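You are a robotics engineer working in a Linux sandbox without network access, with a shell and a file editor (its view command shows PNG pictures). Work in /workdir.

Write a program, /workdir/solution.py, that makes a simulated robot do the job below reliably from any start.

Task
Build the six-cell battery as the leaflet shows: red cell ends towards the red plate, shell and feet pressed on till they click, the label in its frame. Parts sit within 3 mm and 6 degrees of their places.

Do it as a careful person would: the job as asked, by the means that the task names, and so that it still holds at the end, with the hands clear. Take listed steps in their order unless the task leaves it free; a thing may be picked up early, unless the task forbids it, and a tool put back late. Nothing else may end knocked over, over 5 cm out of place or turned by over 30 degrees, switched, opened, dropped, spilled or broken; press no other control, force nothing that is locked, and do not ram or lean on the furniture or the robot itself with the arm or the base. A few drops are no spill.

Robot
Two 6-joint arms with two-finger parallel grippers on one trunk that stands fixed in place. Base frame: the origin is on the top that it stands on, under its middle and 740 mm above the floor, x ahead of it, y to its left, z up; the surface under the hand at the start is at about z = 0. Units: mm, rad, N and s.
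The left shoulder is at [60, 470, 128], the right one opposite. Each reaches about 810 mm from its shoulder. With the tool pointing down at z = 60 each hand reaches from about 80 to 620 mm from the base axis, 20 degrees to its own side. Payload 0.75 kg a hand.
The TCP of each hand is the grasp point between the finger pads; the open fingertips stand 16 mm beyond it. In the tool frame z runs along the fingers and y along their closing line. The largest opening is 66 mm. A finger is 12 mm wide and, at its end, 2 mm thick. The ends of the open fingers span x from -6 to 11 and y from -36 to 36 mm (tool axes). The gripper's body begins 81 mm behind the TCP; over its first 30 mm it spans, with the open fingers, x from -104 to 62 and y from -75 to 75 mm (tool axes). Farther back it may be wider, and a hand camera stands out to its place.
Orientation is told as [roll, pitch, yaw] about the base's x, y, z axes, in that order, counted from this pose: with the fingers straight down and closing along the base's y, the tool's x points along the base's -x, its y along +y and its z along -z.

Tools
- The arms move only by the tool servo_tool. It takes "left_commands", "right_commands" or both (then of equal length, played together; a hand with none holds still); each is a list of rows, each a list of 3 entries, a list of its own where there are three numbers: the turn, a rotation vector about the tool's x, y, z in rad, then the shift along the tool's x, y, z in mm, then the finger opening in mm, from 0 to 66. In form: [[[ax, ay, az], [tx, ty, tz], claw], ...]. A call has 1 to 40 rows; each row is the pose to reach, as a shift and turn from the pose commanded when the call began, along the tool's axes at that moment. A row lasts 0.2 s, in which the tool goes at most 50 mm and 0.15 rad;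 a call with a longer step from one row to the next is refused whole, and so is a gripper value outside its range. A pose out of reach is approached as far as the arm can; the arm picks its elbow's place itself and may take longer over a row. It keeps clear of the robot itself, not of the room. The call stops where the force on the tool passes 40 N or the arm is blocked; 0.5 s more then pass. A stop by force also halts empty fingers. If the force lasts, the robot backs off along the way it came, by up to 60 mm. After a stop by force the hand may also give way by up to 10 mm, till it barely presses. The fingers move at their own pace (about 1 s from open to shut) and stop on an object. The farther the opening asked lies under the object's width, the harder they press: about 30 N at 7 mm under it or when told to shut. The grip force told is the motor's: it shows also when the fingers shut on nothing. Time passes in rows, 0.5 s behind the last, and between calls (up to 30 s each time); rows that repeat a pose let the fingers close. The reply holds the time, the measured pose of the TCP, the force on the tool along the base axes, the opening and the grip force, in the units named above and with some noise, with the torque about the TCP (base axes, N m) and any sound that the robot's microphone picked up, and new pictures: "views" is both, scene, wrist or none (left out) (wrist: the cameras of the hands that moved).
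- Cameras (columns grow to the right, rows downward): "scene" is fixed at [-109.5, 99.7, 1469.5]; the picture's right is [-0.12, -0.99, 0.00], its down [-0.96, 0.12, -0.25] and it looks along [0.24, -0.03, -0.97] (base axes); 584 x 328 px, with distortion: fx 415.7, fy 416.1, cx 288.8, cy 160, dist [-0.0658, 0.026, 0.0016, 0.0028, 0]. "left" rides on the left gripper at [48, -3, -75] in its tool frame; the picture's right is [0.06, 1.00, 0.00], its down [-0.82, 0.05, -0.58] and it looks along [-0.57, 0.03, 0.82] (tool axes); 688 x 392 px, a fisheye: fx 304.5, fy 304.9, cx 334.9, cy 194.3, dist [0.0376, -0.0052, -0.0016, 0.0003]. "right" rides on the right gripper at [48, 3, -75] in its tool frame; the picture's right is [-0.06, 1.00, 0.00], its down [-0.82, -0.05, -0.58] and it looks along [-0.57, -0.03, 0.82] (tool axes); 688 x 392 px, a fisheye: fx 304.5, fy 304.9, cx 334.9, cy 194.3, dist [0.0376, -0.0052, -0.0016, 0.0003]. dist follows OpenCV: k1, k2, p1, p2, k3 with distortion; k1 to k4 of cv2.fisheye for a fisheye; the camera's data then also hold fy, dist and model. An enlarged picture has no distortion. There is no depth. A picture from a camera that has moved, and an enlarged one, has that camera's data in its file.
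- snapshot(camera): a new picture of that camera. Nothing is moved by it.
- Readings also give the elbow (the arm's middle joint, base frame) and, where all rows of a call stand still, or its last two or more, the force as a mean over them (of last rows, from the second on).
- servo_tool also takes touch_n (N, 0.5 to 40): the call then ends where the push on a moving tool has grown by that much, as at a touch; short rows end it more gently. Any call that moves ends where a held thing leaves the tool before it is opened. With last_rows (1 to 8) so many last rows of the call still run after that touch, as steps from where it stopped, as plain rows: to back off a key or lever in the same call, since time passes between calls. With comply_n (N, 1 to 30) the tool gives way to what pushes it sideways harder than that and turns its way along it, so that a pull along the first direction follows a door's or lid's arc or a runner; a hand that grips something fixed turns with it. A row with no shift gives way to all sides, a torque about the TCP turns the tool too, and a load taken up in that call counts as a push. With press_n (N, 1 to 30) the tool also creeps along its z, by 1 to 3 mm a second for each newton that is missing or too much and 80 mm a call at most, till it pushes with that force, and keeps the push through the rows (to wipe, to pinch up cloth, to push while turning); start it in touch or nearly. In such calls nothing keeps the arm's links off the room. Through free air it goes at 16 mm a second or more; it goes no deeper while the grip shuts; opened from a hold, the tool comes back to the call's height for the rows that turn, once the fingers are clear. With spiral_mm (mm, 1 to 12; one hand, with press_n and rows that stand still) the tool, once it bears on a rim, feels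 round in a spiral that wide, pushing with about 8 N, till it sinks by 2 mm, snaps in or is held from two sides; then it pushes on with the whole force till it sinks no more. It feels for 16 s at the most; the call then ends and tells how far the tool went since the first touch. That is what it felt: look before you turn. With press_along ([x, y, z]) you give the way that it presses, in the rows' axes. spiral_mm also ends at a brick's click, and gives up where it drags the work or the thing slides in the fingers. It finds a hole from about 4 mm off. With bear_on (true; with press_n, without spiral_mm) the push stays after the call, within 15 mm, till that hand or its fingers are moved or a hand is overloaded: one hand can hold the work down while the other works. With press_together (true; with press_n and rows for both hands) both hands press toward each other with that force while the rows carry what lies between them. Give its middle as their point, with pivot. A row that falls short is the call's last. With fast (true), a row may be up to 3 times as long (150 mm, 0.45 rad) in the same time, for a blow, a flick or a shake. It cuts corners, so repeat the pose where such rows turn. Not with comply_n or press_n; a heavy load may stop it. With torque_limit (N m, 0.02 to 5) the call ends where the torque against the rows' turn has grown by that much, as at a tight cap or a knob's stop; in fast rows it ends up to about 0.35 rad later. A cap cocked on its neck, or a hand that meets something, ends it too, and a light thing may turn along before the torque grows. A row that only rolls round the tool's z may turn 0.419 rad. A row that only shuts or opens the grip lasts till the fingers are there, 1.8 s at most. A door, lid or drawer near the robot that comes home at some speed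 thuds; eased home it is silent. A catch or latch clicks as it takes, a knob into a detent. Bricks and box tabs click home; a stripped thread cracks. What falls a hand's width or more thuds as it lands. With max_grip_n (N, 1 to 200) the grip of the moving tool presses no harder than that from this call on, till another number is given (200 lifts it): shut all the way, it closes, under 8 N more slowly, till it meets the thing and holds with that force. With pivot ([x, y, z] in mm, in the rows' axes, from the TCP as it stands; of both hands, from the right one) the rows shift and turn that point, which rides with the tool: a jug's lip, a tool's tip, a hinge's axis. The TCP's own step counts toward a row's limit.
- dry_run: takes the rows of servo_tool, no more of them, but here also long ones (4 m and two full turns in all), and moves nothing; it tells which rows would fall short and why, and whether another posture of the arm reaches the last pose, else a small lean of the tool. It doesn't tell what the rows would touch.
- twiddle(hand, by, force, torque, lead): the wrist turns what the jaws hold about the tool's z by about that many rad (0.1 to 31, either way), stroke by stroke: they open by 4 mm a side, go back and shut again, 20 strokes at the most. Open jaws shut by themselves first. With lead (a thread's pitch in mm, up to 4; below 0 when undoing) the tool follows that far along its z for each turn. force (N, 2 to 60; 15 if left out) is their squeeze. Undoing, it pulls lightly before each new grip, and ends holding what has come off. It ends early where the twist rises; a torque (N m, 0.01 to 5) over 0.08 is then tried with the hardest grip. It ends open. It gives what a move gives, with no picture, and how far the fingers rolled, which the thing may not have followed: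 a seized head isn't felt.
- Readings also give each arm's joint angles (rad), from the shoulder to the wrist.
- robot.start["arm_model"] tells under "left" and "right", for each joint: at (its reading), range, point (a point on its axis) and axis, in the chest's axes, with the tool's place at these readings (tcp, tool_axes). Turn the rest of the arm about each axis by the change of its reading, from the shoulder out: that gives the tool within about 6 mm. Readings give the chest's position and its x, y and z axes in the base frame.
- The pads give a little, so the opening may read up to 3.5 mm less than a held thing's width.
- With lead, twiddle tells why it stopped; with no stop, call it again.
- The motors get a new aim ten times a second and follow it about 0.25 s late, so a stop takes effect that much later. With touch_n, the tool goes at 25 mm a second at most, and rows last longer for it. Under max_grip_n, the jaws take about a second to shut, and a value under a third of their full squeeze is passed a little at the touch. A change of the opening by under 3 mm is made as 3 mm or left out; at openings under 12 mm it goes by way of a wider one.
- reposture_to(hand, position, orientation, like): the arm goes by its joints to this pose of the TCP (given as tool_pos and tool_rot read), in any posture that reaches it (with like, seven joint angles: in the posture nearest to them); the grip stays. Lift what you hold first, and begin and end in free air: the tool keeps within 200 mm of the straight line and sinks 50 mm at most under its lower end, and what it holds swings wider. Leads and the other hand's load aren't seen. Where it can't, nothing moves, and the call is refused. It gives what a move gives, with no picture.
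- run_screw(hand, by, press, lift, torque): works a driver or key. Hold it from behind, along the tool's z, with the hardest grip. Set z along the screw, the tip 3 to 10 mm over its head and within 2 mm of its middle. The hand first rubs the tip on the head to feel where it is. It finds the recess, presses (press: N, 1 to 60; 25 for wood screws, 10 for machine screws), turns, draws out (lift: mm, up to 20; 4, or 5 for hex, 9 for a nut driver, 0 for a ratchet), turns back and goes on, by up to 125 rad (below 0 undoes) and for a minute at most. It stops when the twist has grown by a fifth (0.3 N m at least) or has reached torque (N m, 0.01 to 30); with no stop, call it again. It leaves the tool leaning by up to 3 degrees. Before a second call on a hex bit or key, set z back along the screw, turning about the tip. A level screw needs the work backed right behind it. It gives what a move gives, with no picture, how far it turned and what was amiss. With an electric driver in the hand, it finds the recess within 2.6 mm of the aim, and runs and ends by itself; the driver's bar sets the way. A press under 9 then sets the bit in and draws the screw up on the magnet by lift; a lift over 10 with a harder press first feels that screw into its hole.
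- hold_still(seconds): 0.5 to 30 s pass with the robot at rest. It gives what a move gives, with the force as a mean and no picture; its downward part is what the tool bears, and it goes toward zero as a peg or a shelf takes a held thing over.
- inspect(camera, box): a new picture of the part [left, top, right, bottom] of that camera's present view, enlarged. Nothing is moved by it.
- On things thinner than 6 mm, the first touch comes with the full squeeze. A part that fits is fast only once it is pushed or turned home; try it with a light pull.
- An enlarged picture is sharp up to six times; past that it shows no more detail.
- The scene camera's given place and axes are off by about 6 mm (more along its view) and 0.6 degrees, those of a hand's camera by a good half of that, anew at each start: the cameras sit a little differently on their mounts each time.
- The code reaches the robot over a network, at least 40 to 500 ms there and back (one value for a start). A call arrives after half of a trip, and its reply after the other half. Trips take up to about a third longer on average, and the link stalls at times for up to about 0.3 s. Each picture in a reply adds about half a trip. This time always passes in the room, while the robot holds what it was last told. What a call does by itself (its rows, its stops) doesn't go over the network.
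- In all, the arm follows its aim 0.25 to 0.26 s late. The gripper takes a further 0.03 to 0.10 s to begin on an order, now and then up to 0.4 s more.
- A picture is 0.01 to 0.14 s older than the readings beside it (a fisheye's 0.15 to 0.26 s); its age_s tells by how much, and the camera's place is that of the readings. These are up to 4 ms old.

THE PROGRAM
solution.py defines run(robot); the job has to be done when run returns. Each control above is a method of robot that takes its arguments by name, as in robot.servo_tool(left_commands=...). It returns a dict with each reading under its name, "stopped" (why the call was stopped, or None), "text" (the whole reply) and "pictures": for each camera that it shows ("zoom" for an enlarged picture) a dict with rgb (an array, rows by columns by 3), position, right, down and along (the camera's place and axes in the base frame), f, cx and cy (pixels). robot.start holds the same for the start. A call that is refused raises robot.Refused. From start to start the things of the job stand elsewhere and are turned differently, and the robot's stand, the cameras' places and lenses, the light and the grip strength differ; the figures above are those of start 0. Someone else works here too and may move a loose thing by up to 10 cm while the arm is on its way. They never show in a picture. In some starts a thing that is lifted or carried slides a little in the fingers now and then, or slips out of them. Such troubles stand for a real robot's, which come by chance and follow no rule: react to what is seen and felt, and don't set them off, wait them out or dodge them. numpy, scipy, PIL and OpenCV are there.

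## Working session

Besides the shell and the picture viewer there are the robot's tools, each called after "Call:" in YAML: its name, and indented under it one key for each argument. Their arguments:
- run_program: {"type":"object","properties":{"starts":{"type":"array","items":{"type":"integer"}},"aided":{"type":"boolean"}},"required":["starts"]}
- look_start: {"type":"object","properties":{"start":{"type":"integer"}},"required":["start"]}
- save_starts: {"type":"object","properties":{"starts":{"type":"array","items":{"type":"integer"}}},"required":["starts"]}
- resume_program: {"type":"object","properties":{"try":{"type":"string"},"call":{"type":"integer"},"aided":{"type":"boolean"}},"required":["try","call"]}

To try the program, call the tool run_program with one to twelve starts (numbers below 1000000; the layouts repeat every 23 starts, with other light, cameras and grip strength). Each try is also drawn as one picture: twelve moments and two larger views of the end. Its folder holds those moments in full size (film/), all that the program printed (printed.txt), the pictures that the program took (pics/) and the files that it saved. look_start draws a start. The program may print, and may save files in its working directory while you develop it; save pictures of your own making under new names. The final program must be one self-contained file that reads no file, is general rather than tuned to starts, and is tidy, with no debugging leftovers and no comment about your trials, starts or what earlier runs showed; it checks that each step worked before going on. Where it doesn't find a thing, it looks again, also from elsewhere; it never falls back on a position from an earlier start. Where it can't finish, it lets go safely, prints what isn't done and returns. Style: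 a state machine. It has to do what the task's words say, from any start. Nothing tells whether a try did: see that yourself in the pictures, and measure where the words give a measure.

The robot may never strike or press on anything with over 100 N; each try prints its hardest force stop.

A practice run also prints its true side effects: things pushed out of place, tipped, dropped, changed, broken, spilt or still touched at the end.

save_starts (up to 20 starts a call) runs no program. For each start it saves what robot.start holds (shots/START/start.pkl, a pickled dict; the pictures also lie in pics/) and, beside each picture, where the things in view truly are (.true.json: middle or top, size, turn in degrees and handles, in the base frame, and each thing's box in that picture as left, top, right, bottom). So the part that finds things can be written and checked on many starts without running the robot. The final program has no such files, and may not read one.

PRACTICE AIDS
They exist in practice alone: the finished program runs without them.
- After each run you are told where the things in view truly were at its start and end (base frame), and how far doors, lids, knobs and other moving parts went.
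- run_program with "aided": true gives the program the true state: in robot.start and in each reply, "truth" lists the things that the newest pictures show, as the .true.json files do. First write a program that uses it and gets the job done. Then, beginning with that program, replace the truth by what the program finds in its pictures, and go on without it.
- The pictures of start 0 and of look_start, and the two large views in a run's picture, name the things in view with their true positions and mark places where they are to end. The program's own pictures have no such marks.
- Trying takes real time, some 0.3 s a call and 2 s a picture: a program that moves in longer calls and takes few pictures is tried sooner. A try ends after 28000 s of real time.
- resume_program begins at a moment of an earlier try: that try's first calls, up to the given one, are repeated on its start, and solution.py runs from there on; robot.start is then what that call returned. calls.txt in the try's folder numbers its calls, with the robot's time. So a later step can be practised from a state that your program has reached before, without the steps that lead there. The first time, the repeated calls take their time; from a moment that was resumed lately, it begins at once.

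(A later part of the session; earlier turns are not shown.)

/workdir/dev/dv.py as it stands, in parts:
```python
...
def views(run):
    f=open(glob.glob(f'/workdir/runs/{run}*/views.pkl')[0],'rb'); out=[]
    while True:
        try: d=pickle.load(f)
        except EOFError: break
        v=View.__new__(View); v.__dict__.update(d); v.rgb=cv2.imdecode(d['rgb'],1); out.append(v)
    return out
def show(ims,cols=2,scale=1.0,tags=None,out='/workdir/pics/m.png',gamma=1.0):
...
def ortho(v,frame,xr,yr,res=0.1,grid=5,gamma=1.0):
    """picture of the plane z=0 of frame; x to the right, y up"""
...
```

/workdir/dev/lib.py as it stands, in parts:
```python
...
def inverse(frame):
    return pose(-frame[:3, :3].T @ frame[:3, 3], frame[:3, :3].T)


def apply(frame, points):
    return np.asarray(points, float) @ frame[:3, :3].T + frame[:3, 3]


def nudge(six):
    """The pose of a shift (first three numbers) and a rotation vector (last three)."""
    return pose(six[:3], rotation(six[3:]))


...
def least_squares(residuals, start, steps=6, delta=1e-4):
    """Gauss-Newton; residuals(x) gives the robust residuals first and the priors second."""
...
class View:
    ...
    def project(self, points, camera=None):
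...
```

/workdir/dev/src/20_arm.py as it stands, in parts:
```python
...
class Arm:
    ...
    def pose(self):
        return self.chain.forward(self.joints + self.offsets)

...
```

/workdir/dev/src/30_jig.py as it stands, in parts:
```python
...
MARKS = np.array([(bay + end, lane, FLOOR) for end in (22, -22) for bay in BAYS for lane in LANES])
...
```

View /workdir/pics/m.png

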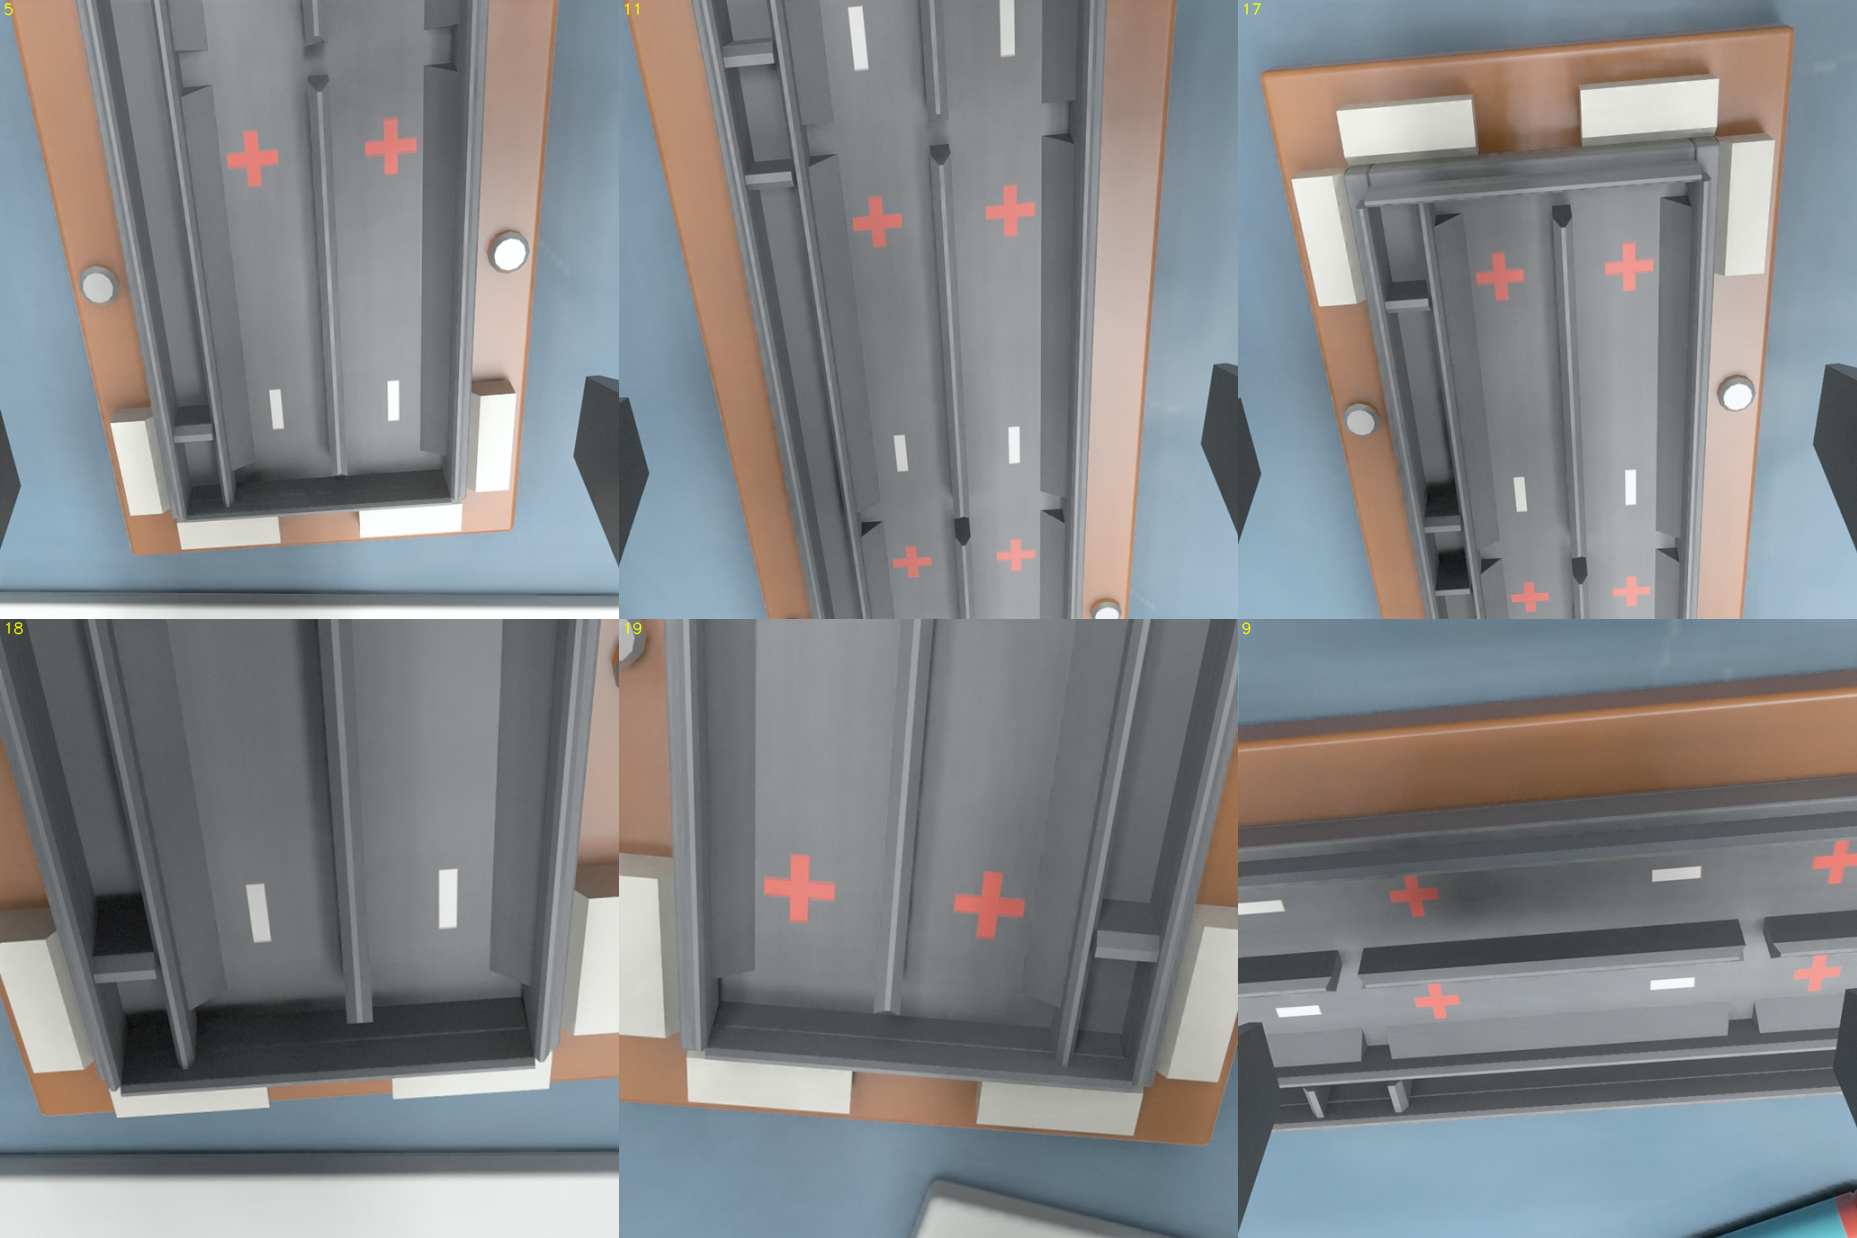

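View /workdir/pics/m2.png

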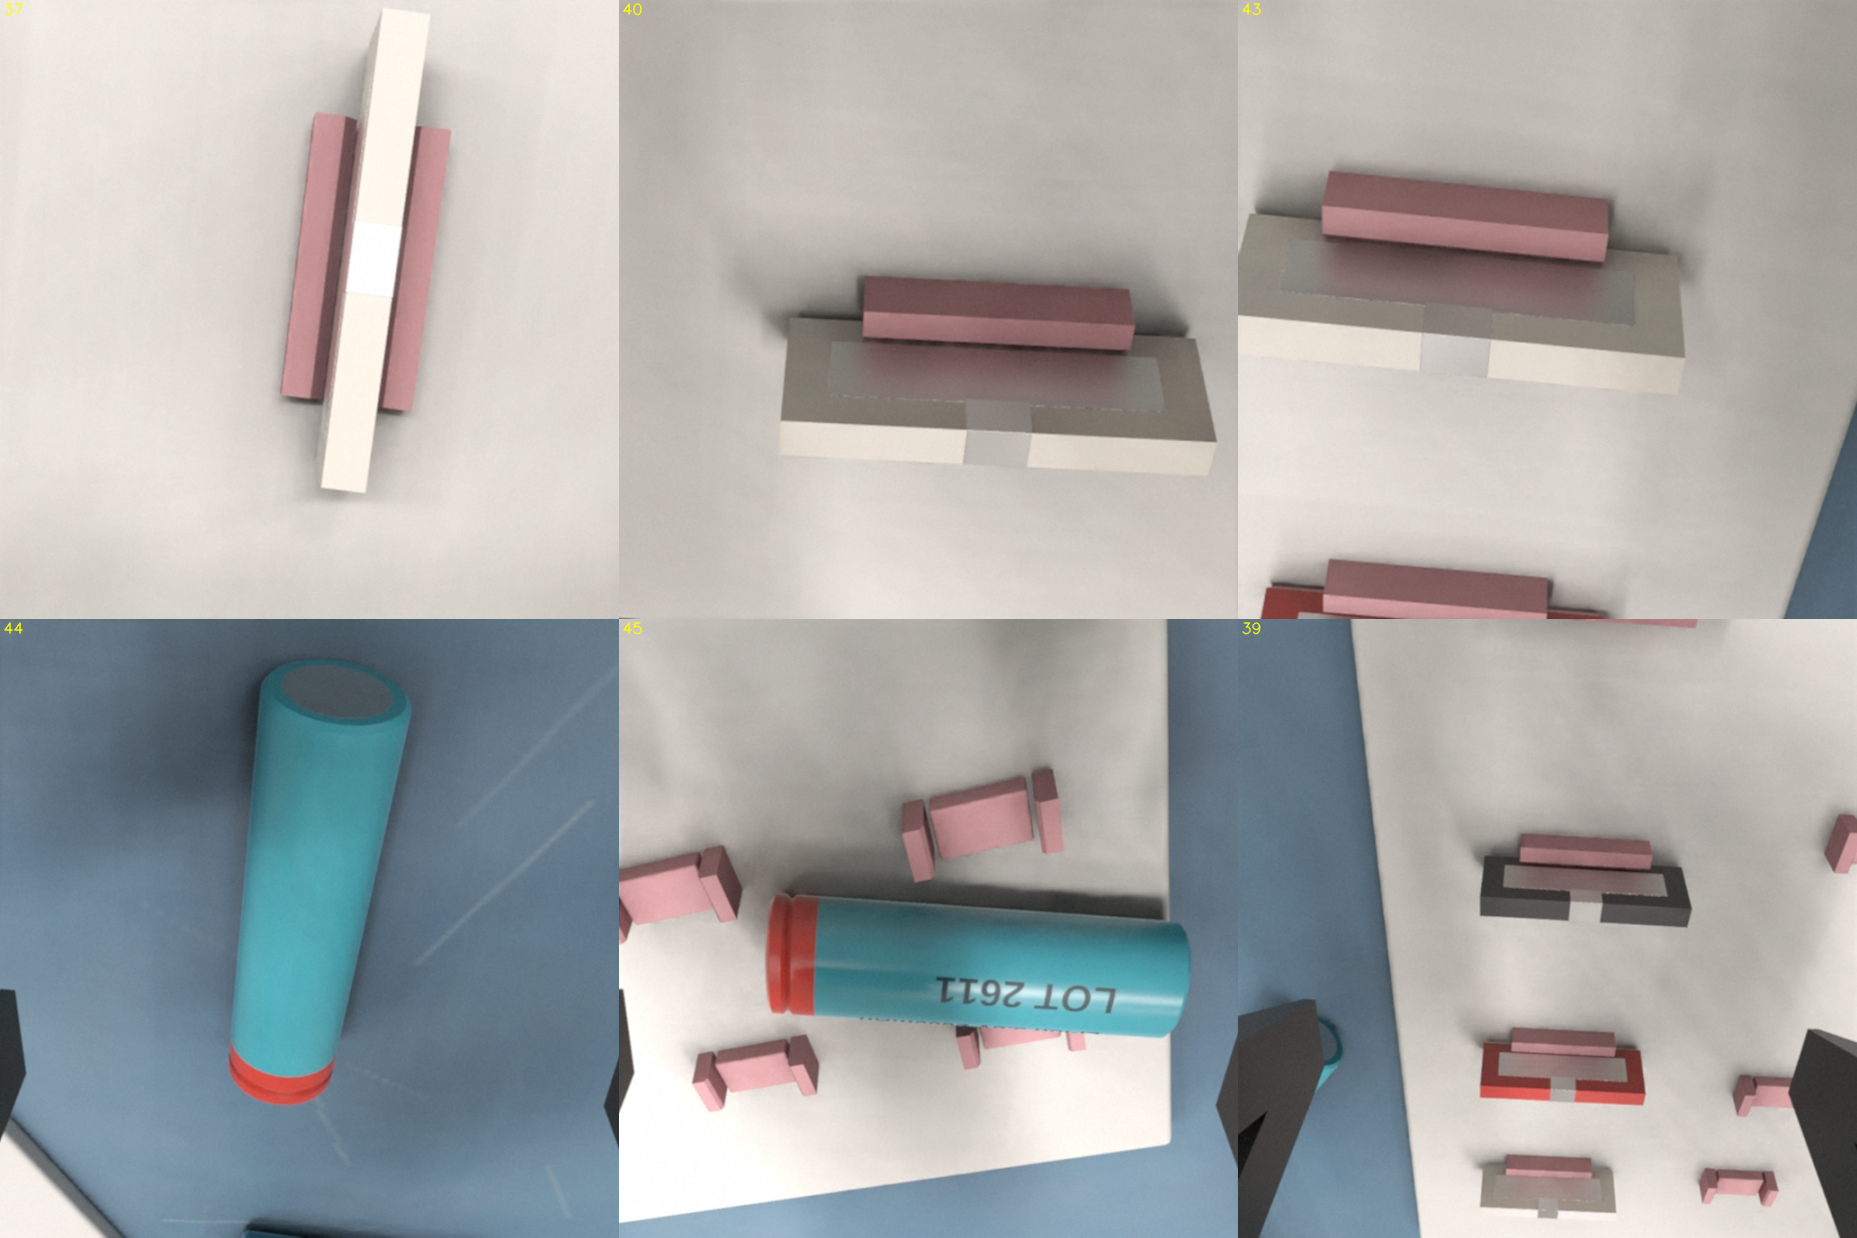

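```bash
cd /workdir && cat >> dev/dv.py <<'E'
def plane(origin,x,y):
    x=np.array(x,float); y=np.array(y,float)
    return pose(origin,np.array([x,y,np.cross(x,y)]).T)
def refit(v):
    """turn a zoom so that the marks fall in place"""
    P=apply(v.jig,MARKS); u=v.project(P); im=v.rgb.astype(np.float32); obs=[]
    for k,(p,q) in enumerate(zip(P,u)):
        r=int(5.5*v.focal[0]/np.linalg.norm(p-v.pose[:3,3]))
        x,y=int(q[0]),int(q[1])
        if min(x,y)<r or max(x,y)>687-r: continue
        w=im[y-r:y+r,x-r:x+r]; s=w[...,0]-w[...,1] if k<6 else w.mean(2)
        s=s-np.median(s); m=s>0.5*np.percentile(s,99.5)
        n,l,st,c=cv2.connectedComponentsWithStats(m.astype(np.uint8))
        j=1+np.argmin(np.linalg.norm(c[1:]-r,axis=1)+1000*(st[1:,4]<30))
        obs.append((p,c[j]+[x-r,y-r]))
    P=np.array([o[0] for o in obs]); U=np.array([o[1] for o in obs]); T=v.pose
    x=least_squares(lambda x:((v.project(P,T@nudge(x*[.5,.5,.5,.002,.002,.002]))-U).ravel()/0.5,x),np.zeros(6))
    v.pose=T@nudge(x*[.5,.5,.5,.002,.002,.002]); return len(obs),x,(v.project(P)-U).std()
E
cat > dev/t8.py <<'E'
from dv import *
V=views('011')
for i in (1,7,13,3,9,15,5,11,17,18,19): print(i,refit(V[i]),apply(inverse(V[i].jig),V[i].pose[:3,3]))
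ims=[]
ims.append(ortho(V[17],V[17].jig@plane((102.8,0,0),(0,1,0),(0,0,1)),(-32,32),(6,26),0.04,1,0.6))
ims.append(ortho(V[18],V[18].jig@plane((-107.2,0,0),(0,1,0),(0,0,1)),(-32,32),(6,28),0.04,1,0.45))
ims.append(ortho(V[9],V[9].jig@plane((0,-5,0),(1,0,0),(0,0,1)),(-20,44),(6,26),0.04,1,0.5))
show(ims,1,1)
E
cd dev && python3 t8.py
```

```text
1 (4, array([-0.88,  0.24, -1.28,  0.05, -0.66, -0.31]), np.float64(0.41092896960267505)) [-81.38  -0.46 178.69]
7 (8, array([-0.36, -0.48,  0.69,  0.22, -0.33,  0.08]), np.float64(0.6928060930875801)) [ -1.11  -0.   179.82]
13 (4, array([ 0.15, -0.28, -0.67,  0.31,  0.17,  0.05]), np.float64(0.29279827136897185)) [ 77.99   0.84 182.52]
3 (4, array([-1.24,  0.68, -0.68, -0.11, -0.97,  0.06]), np.float64(0.37630238913740766)) [-82.39 -91.62 141.74]
9 (6, array([-0.43,  0.03,  0.28,  0.14, -0.55,  0.89]), np.float64(0.7702166472020706)) [ -4.79 -91.78 139.32]
15 (4, array([-0.1 , -0.49, -0.59,  0.47, -0.14,  0.62]), np.float64(0.4152470160053823)) [ 77.18 -91.98 138.27]
5 (4, array([-0.54, -0.64, -1.45,  0.3 , -0.22, -0.18]), np.float64(0.30436553543348244)) [-21.92  -1.04 160.01]
11 (7, array([-0.27, -0.53,  0.07,  0.46, -0.27,  0.11]), np.float64(1.0844813968163078)) [ 58.78  -2.02 157.63]
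17 (5, array([ 0.13, -0.14,  0.03,  0.05, -0.09,  0.11]), np.float64(0.5745253676647563)) [138.22  -1.03 157.41]
18 (2, array([-0.81, -0.32, -0.19,  0.23, -0.55,  0.07]), np.float64(0.10342914896887061)) [  1.16  -4.42 135.99]
19 (2, array([-0.11, -0.64,  0.09,  0.37, -0.04, -0.12]), np.float64(0.08413192467092918)) [ 26.47  -6.28 151.21]
```

View /workdir/pics/m.png

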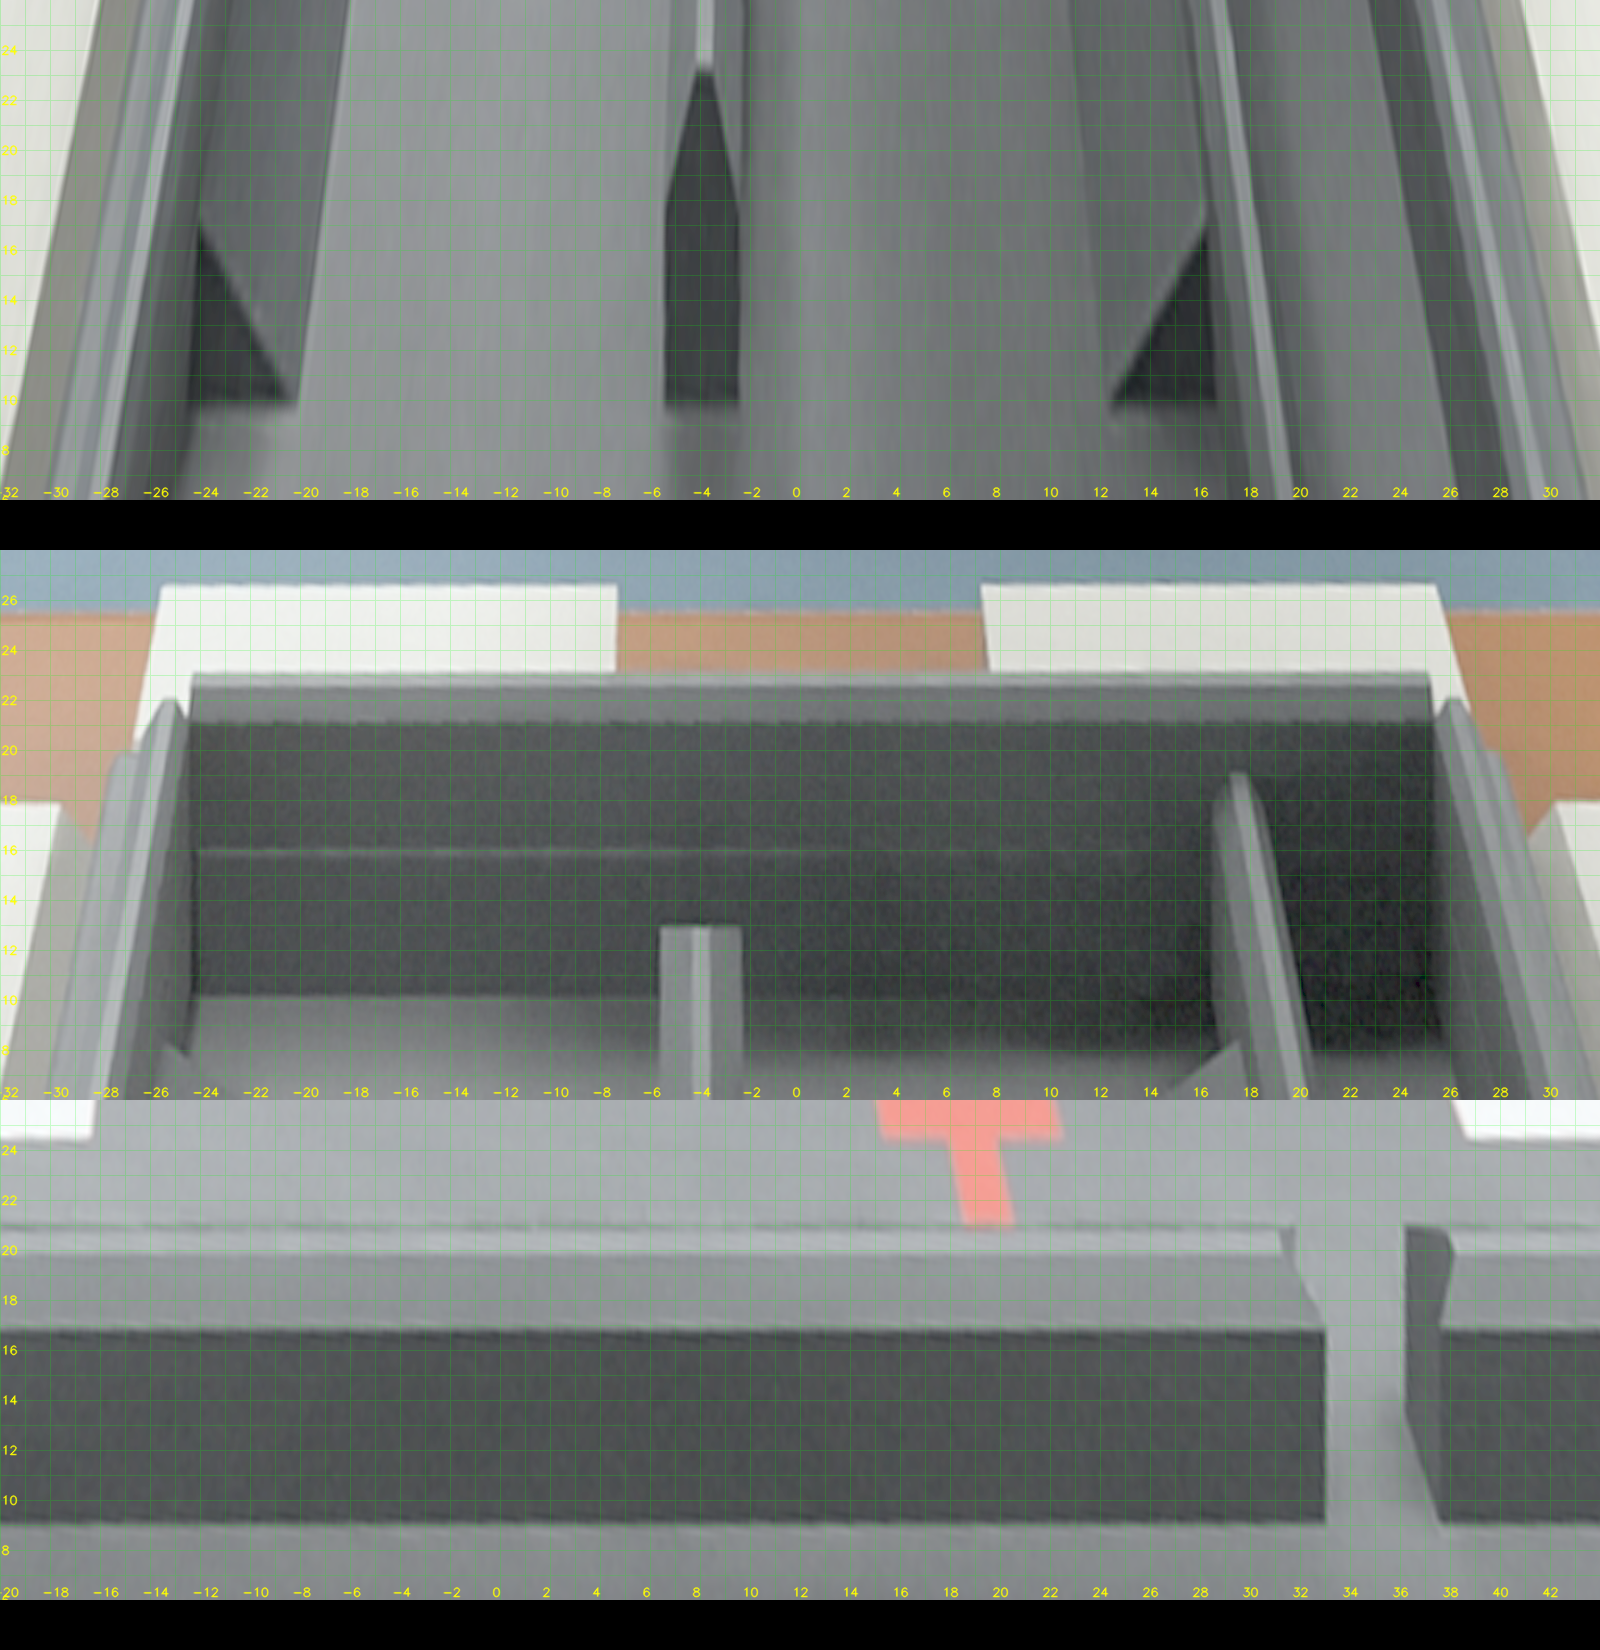

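```bash
cd /workdir && cat > dev/t8.py <<'E'
from dv import *
V=views('011')
I=(28,29,30,31,32,27)
show([V[i].rgb for i in I],3,0.85,I,gamma=0.7)
I=(20,21,23,24,33,34)
show([V[i].rgb for i in I],3,0.85,I,gamma=0.8,out='/workdir/pics/m2.png')
E
cd dev && python3 t8.py
```

```text
(no output)
```

View /workdir/pics/m.png

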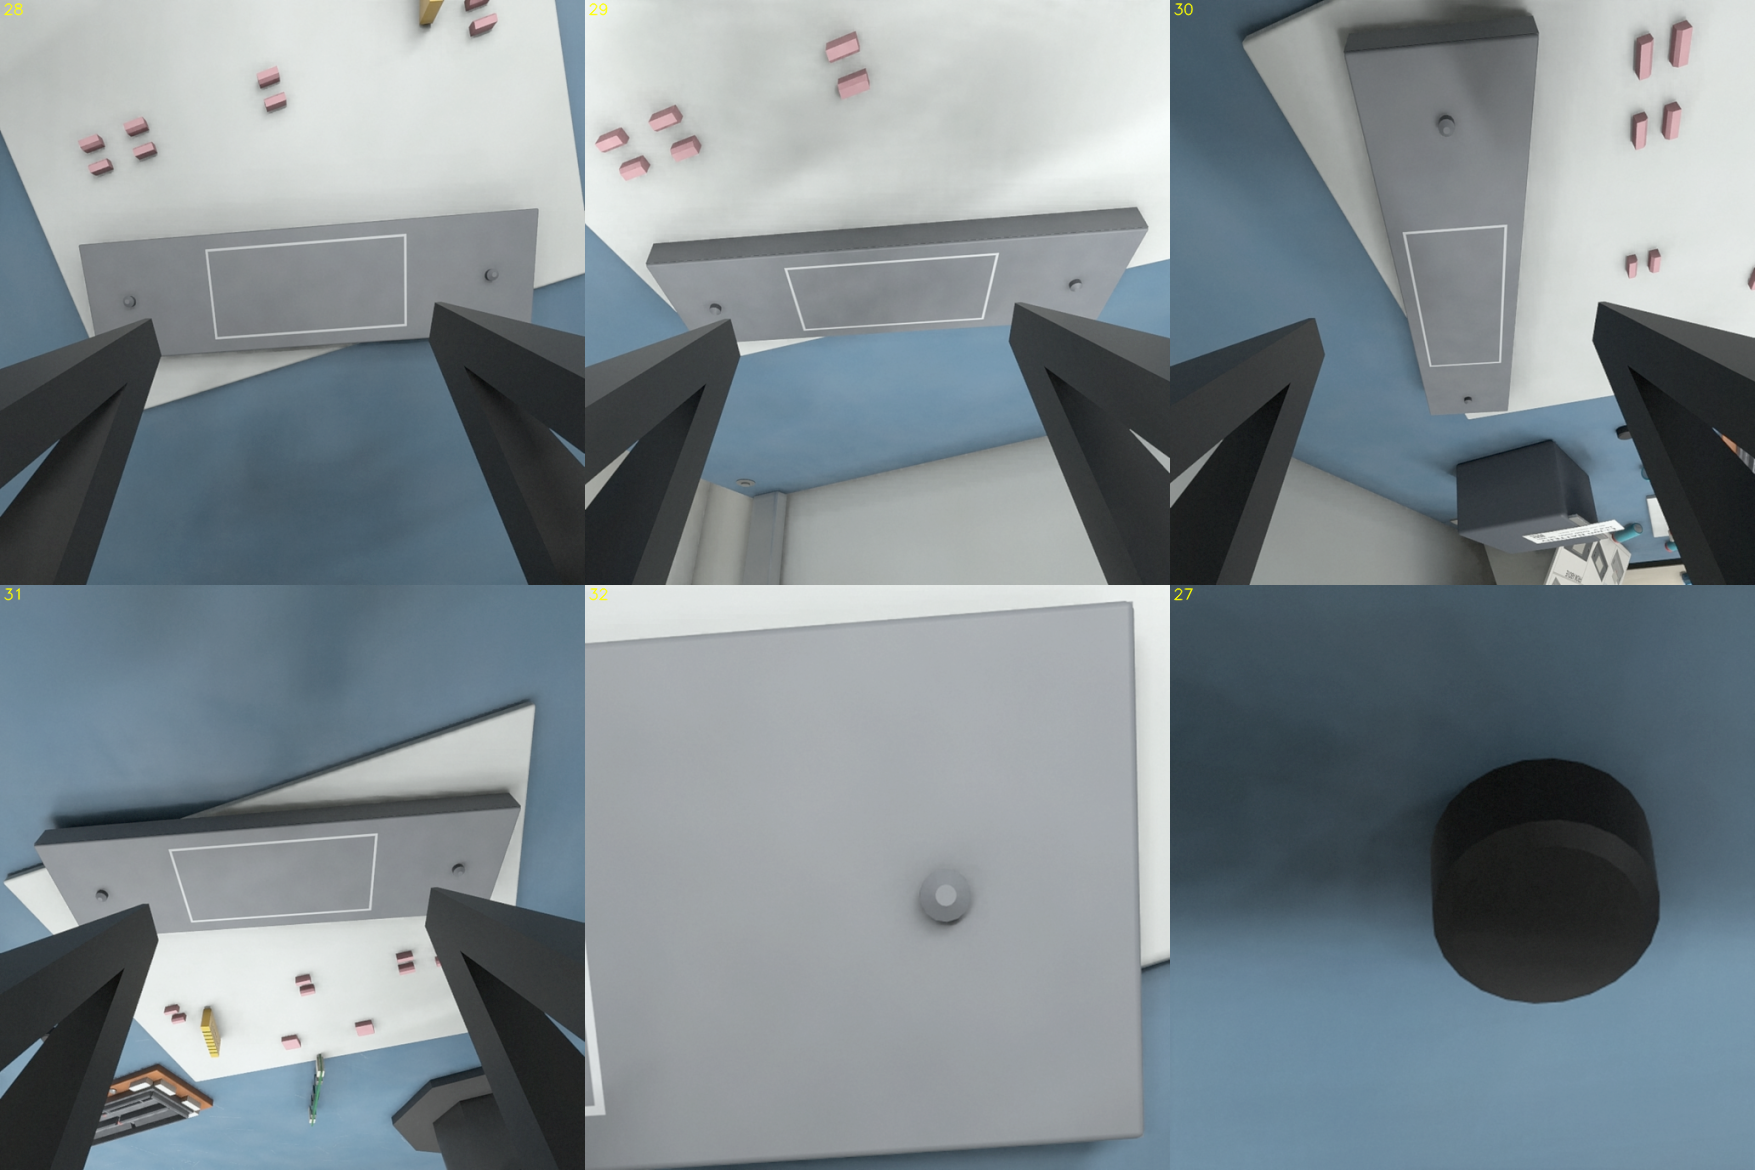

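View /workdir/pics/m2.png

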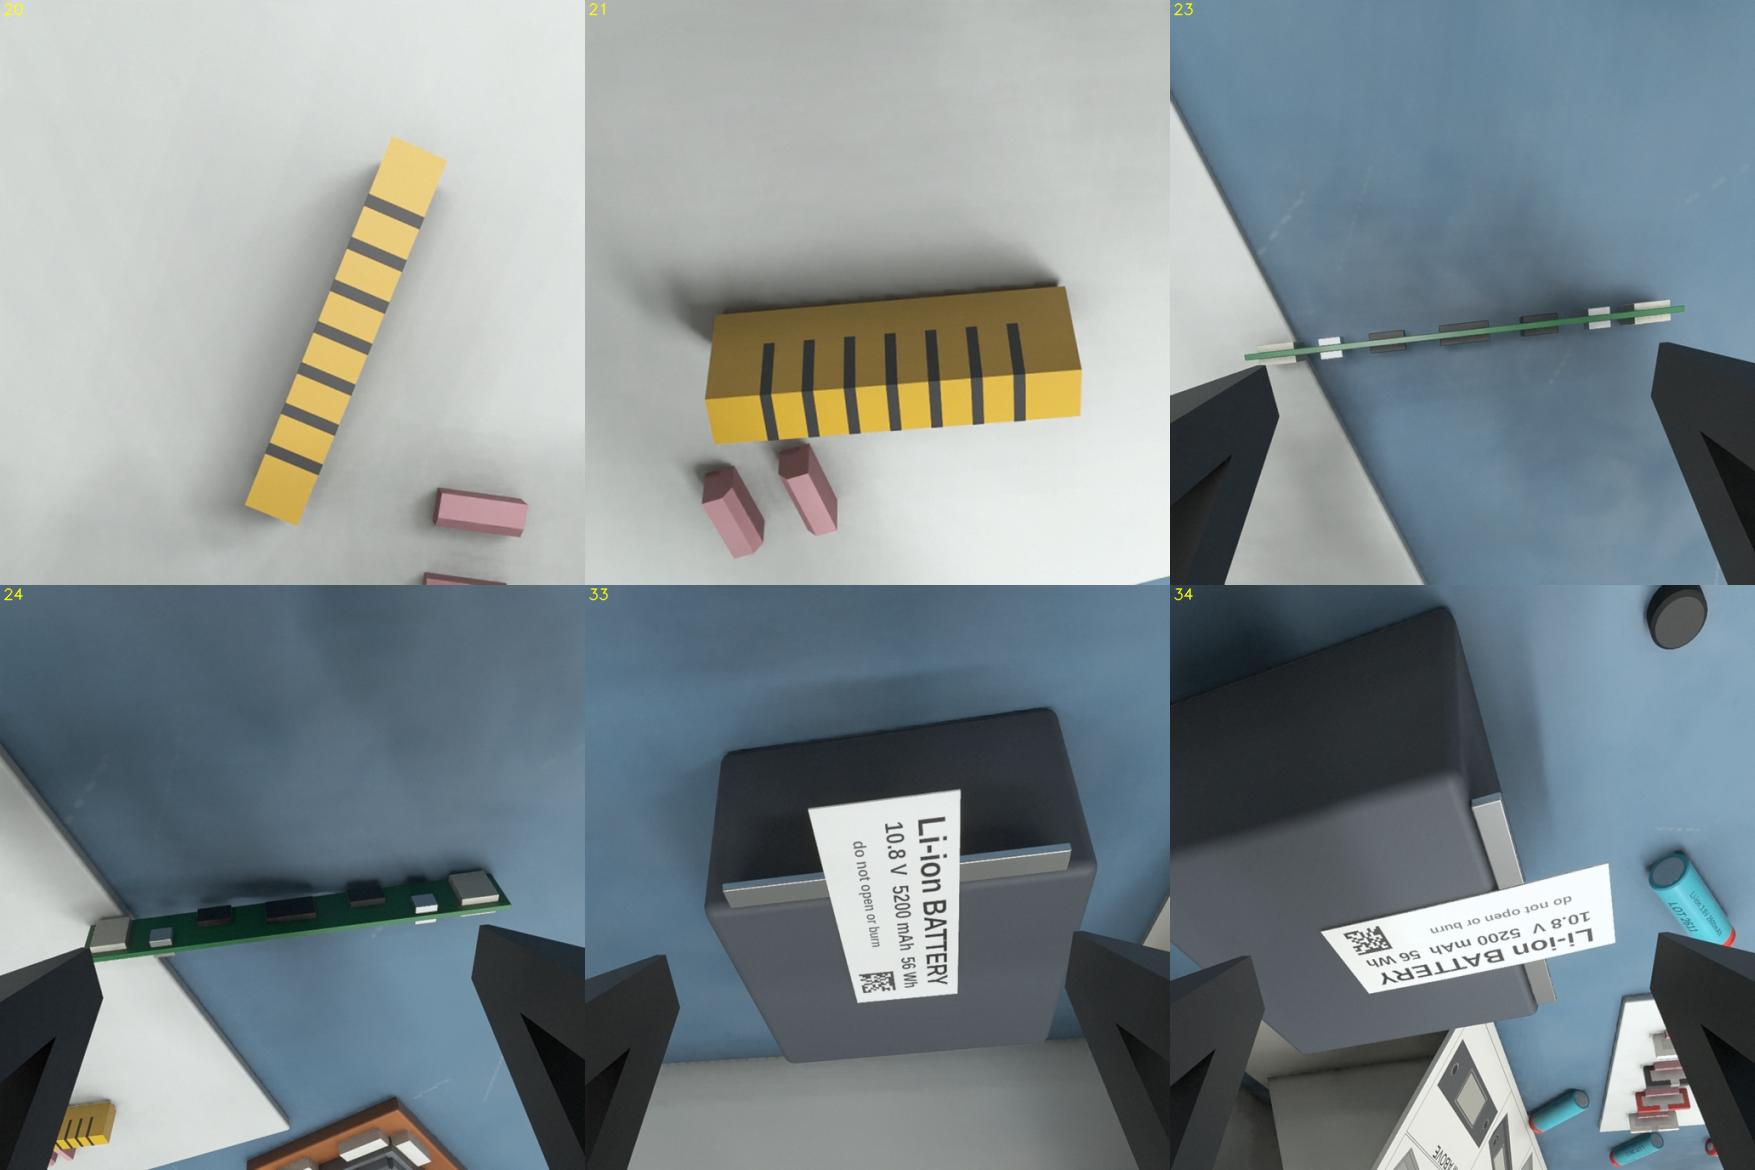

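```bash
cd /workdir && cat > dev/t8.py <<'E'
from dv import *
V=views('011')
I=(46,47,48,49,50,51)
show([V[i].rgb for i in I],3,0.8,I,gamma=0.6)
I=(55,57,59,61)
show([V[i].rgb for i in I],4,0.65,[(i,V[i].width) for i in I],gamma=0.6,out='/workdir/pics/m2.png')
E
cd dev && python3 t8.py
```

```text
(no output)
```

View /workdir/pics/m.png

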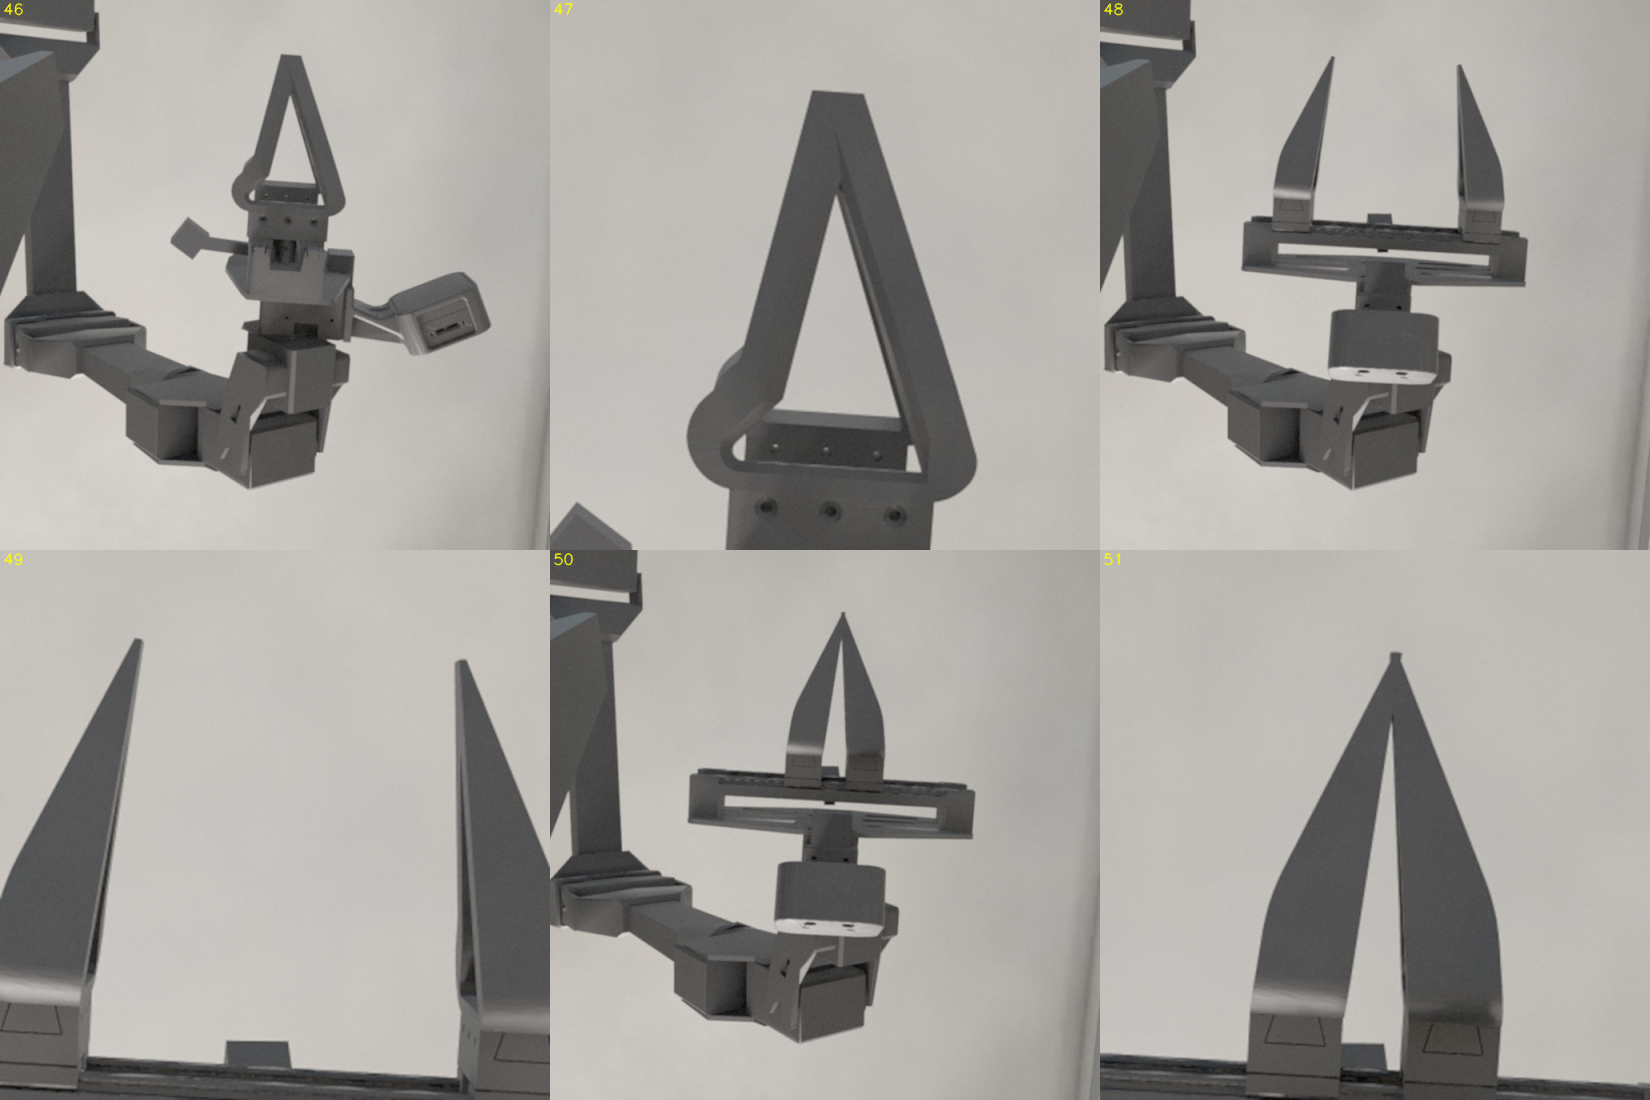

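View /workdir/pics/m2.png

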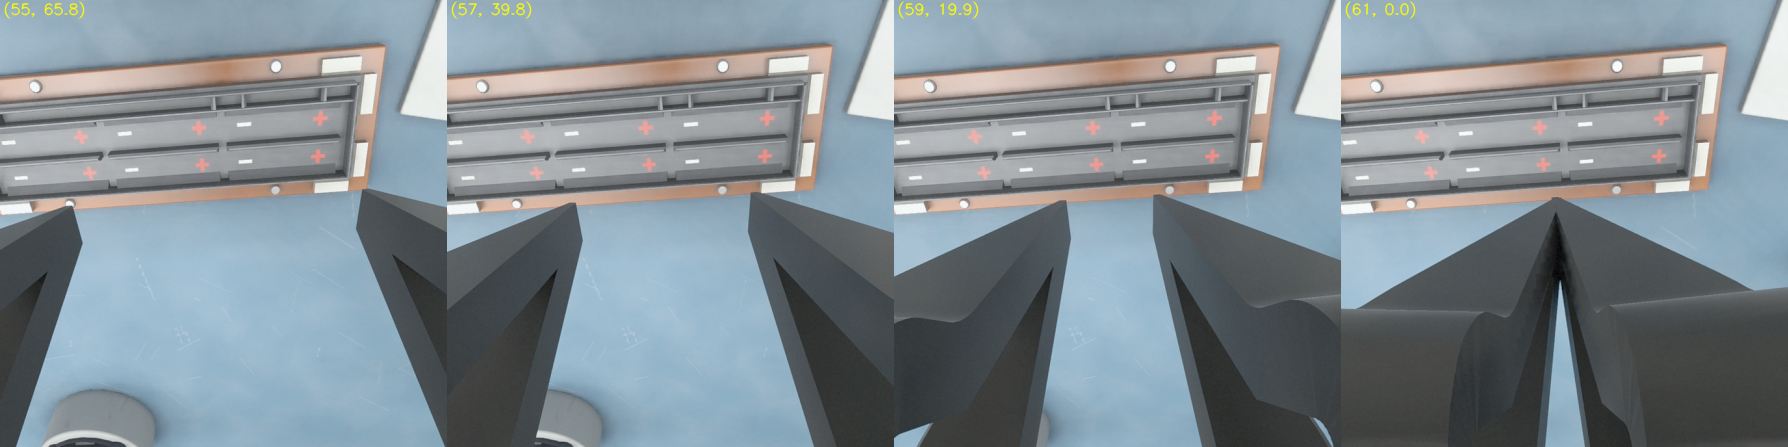

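```bash
cd /workdir && cat > dev/t8.py <<'E'
from dv import *
V=views('011')
for i in (47,49,51): print(apply(inverse(V[i].other),V[i].pose[:3,3]),V[i].claw)
ims=[]
ims.append(ortho(V[47],V[47].other@plane((0,33*np.sign(apply(inverse(V[47].other),V[47].pose[:3,3])[1]),0),(1,0,0),(0,0,1)),(-35,35),(-60,22),0.1,5,0.6))
ims.append(ortho(V[49],V[49].other@plane((0,0,0),(0,1,0),(0,0,1)),(-50,50),(-60,22),0.1,5,0.6))
ims.append(ortho(V[46],V[46].other@plane((0,0,0),(1,0,0),(0,0,1)),(-140,110),(-230,30),0.33,20,0.6))
ims.append(ortho(V[48],V[48].other@plane((0,0,0),(0,1,0),(0,0,1)),(-130,130),(-230,30),0.33,20,0.6))
show(ims,2,0.9)
E
cd dev && python3 t8.py
```

```text
[  5.05 436.85 -16.47] 66.1
[-433.47    7.    -20.19] 66.1
[-435.19    6.4   -21.19] 0.0
```

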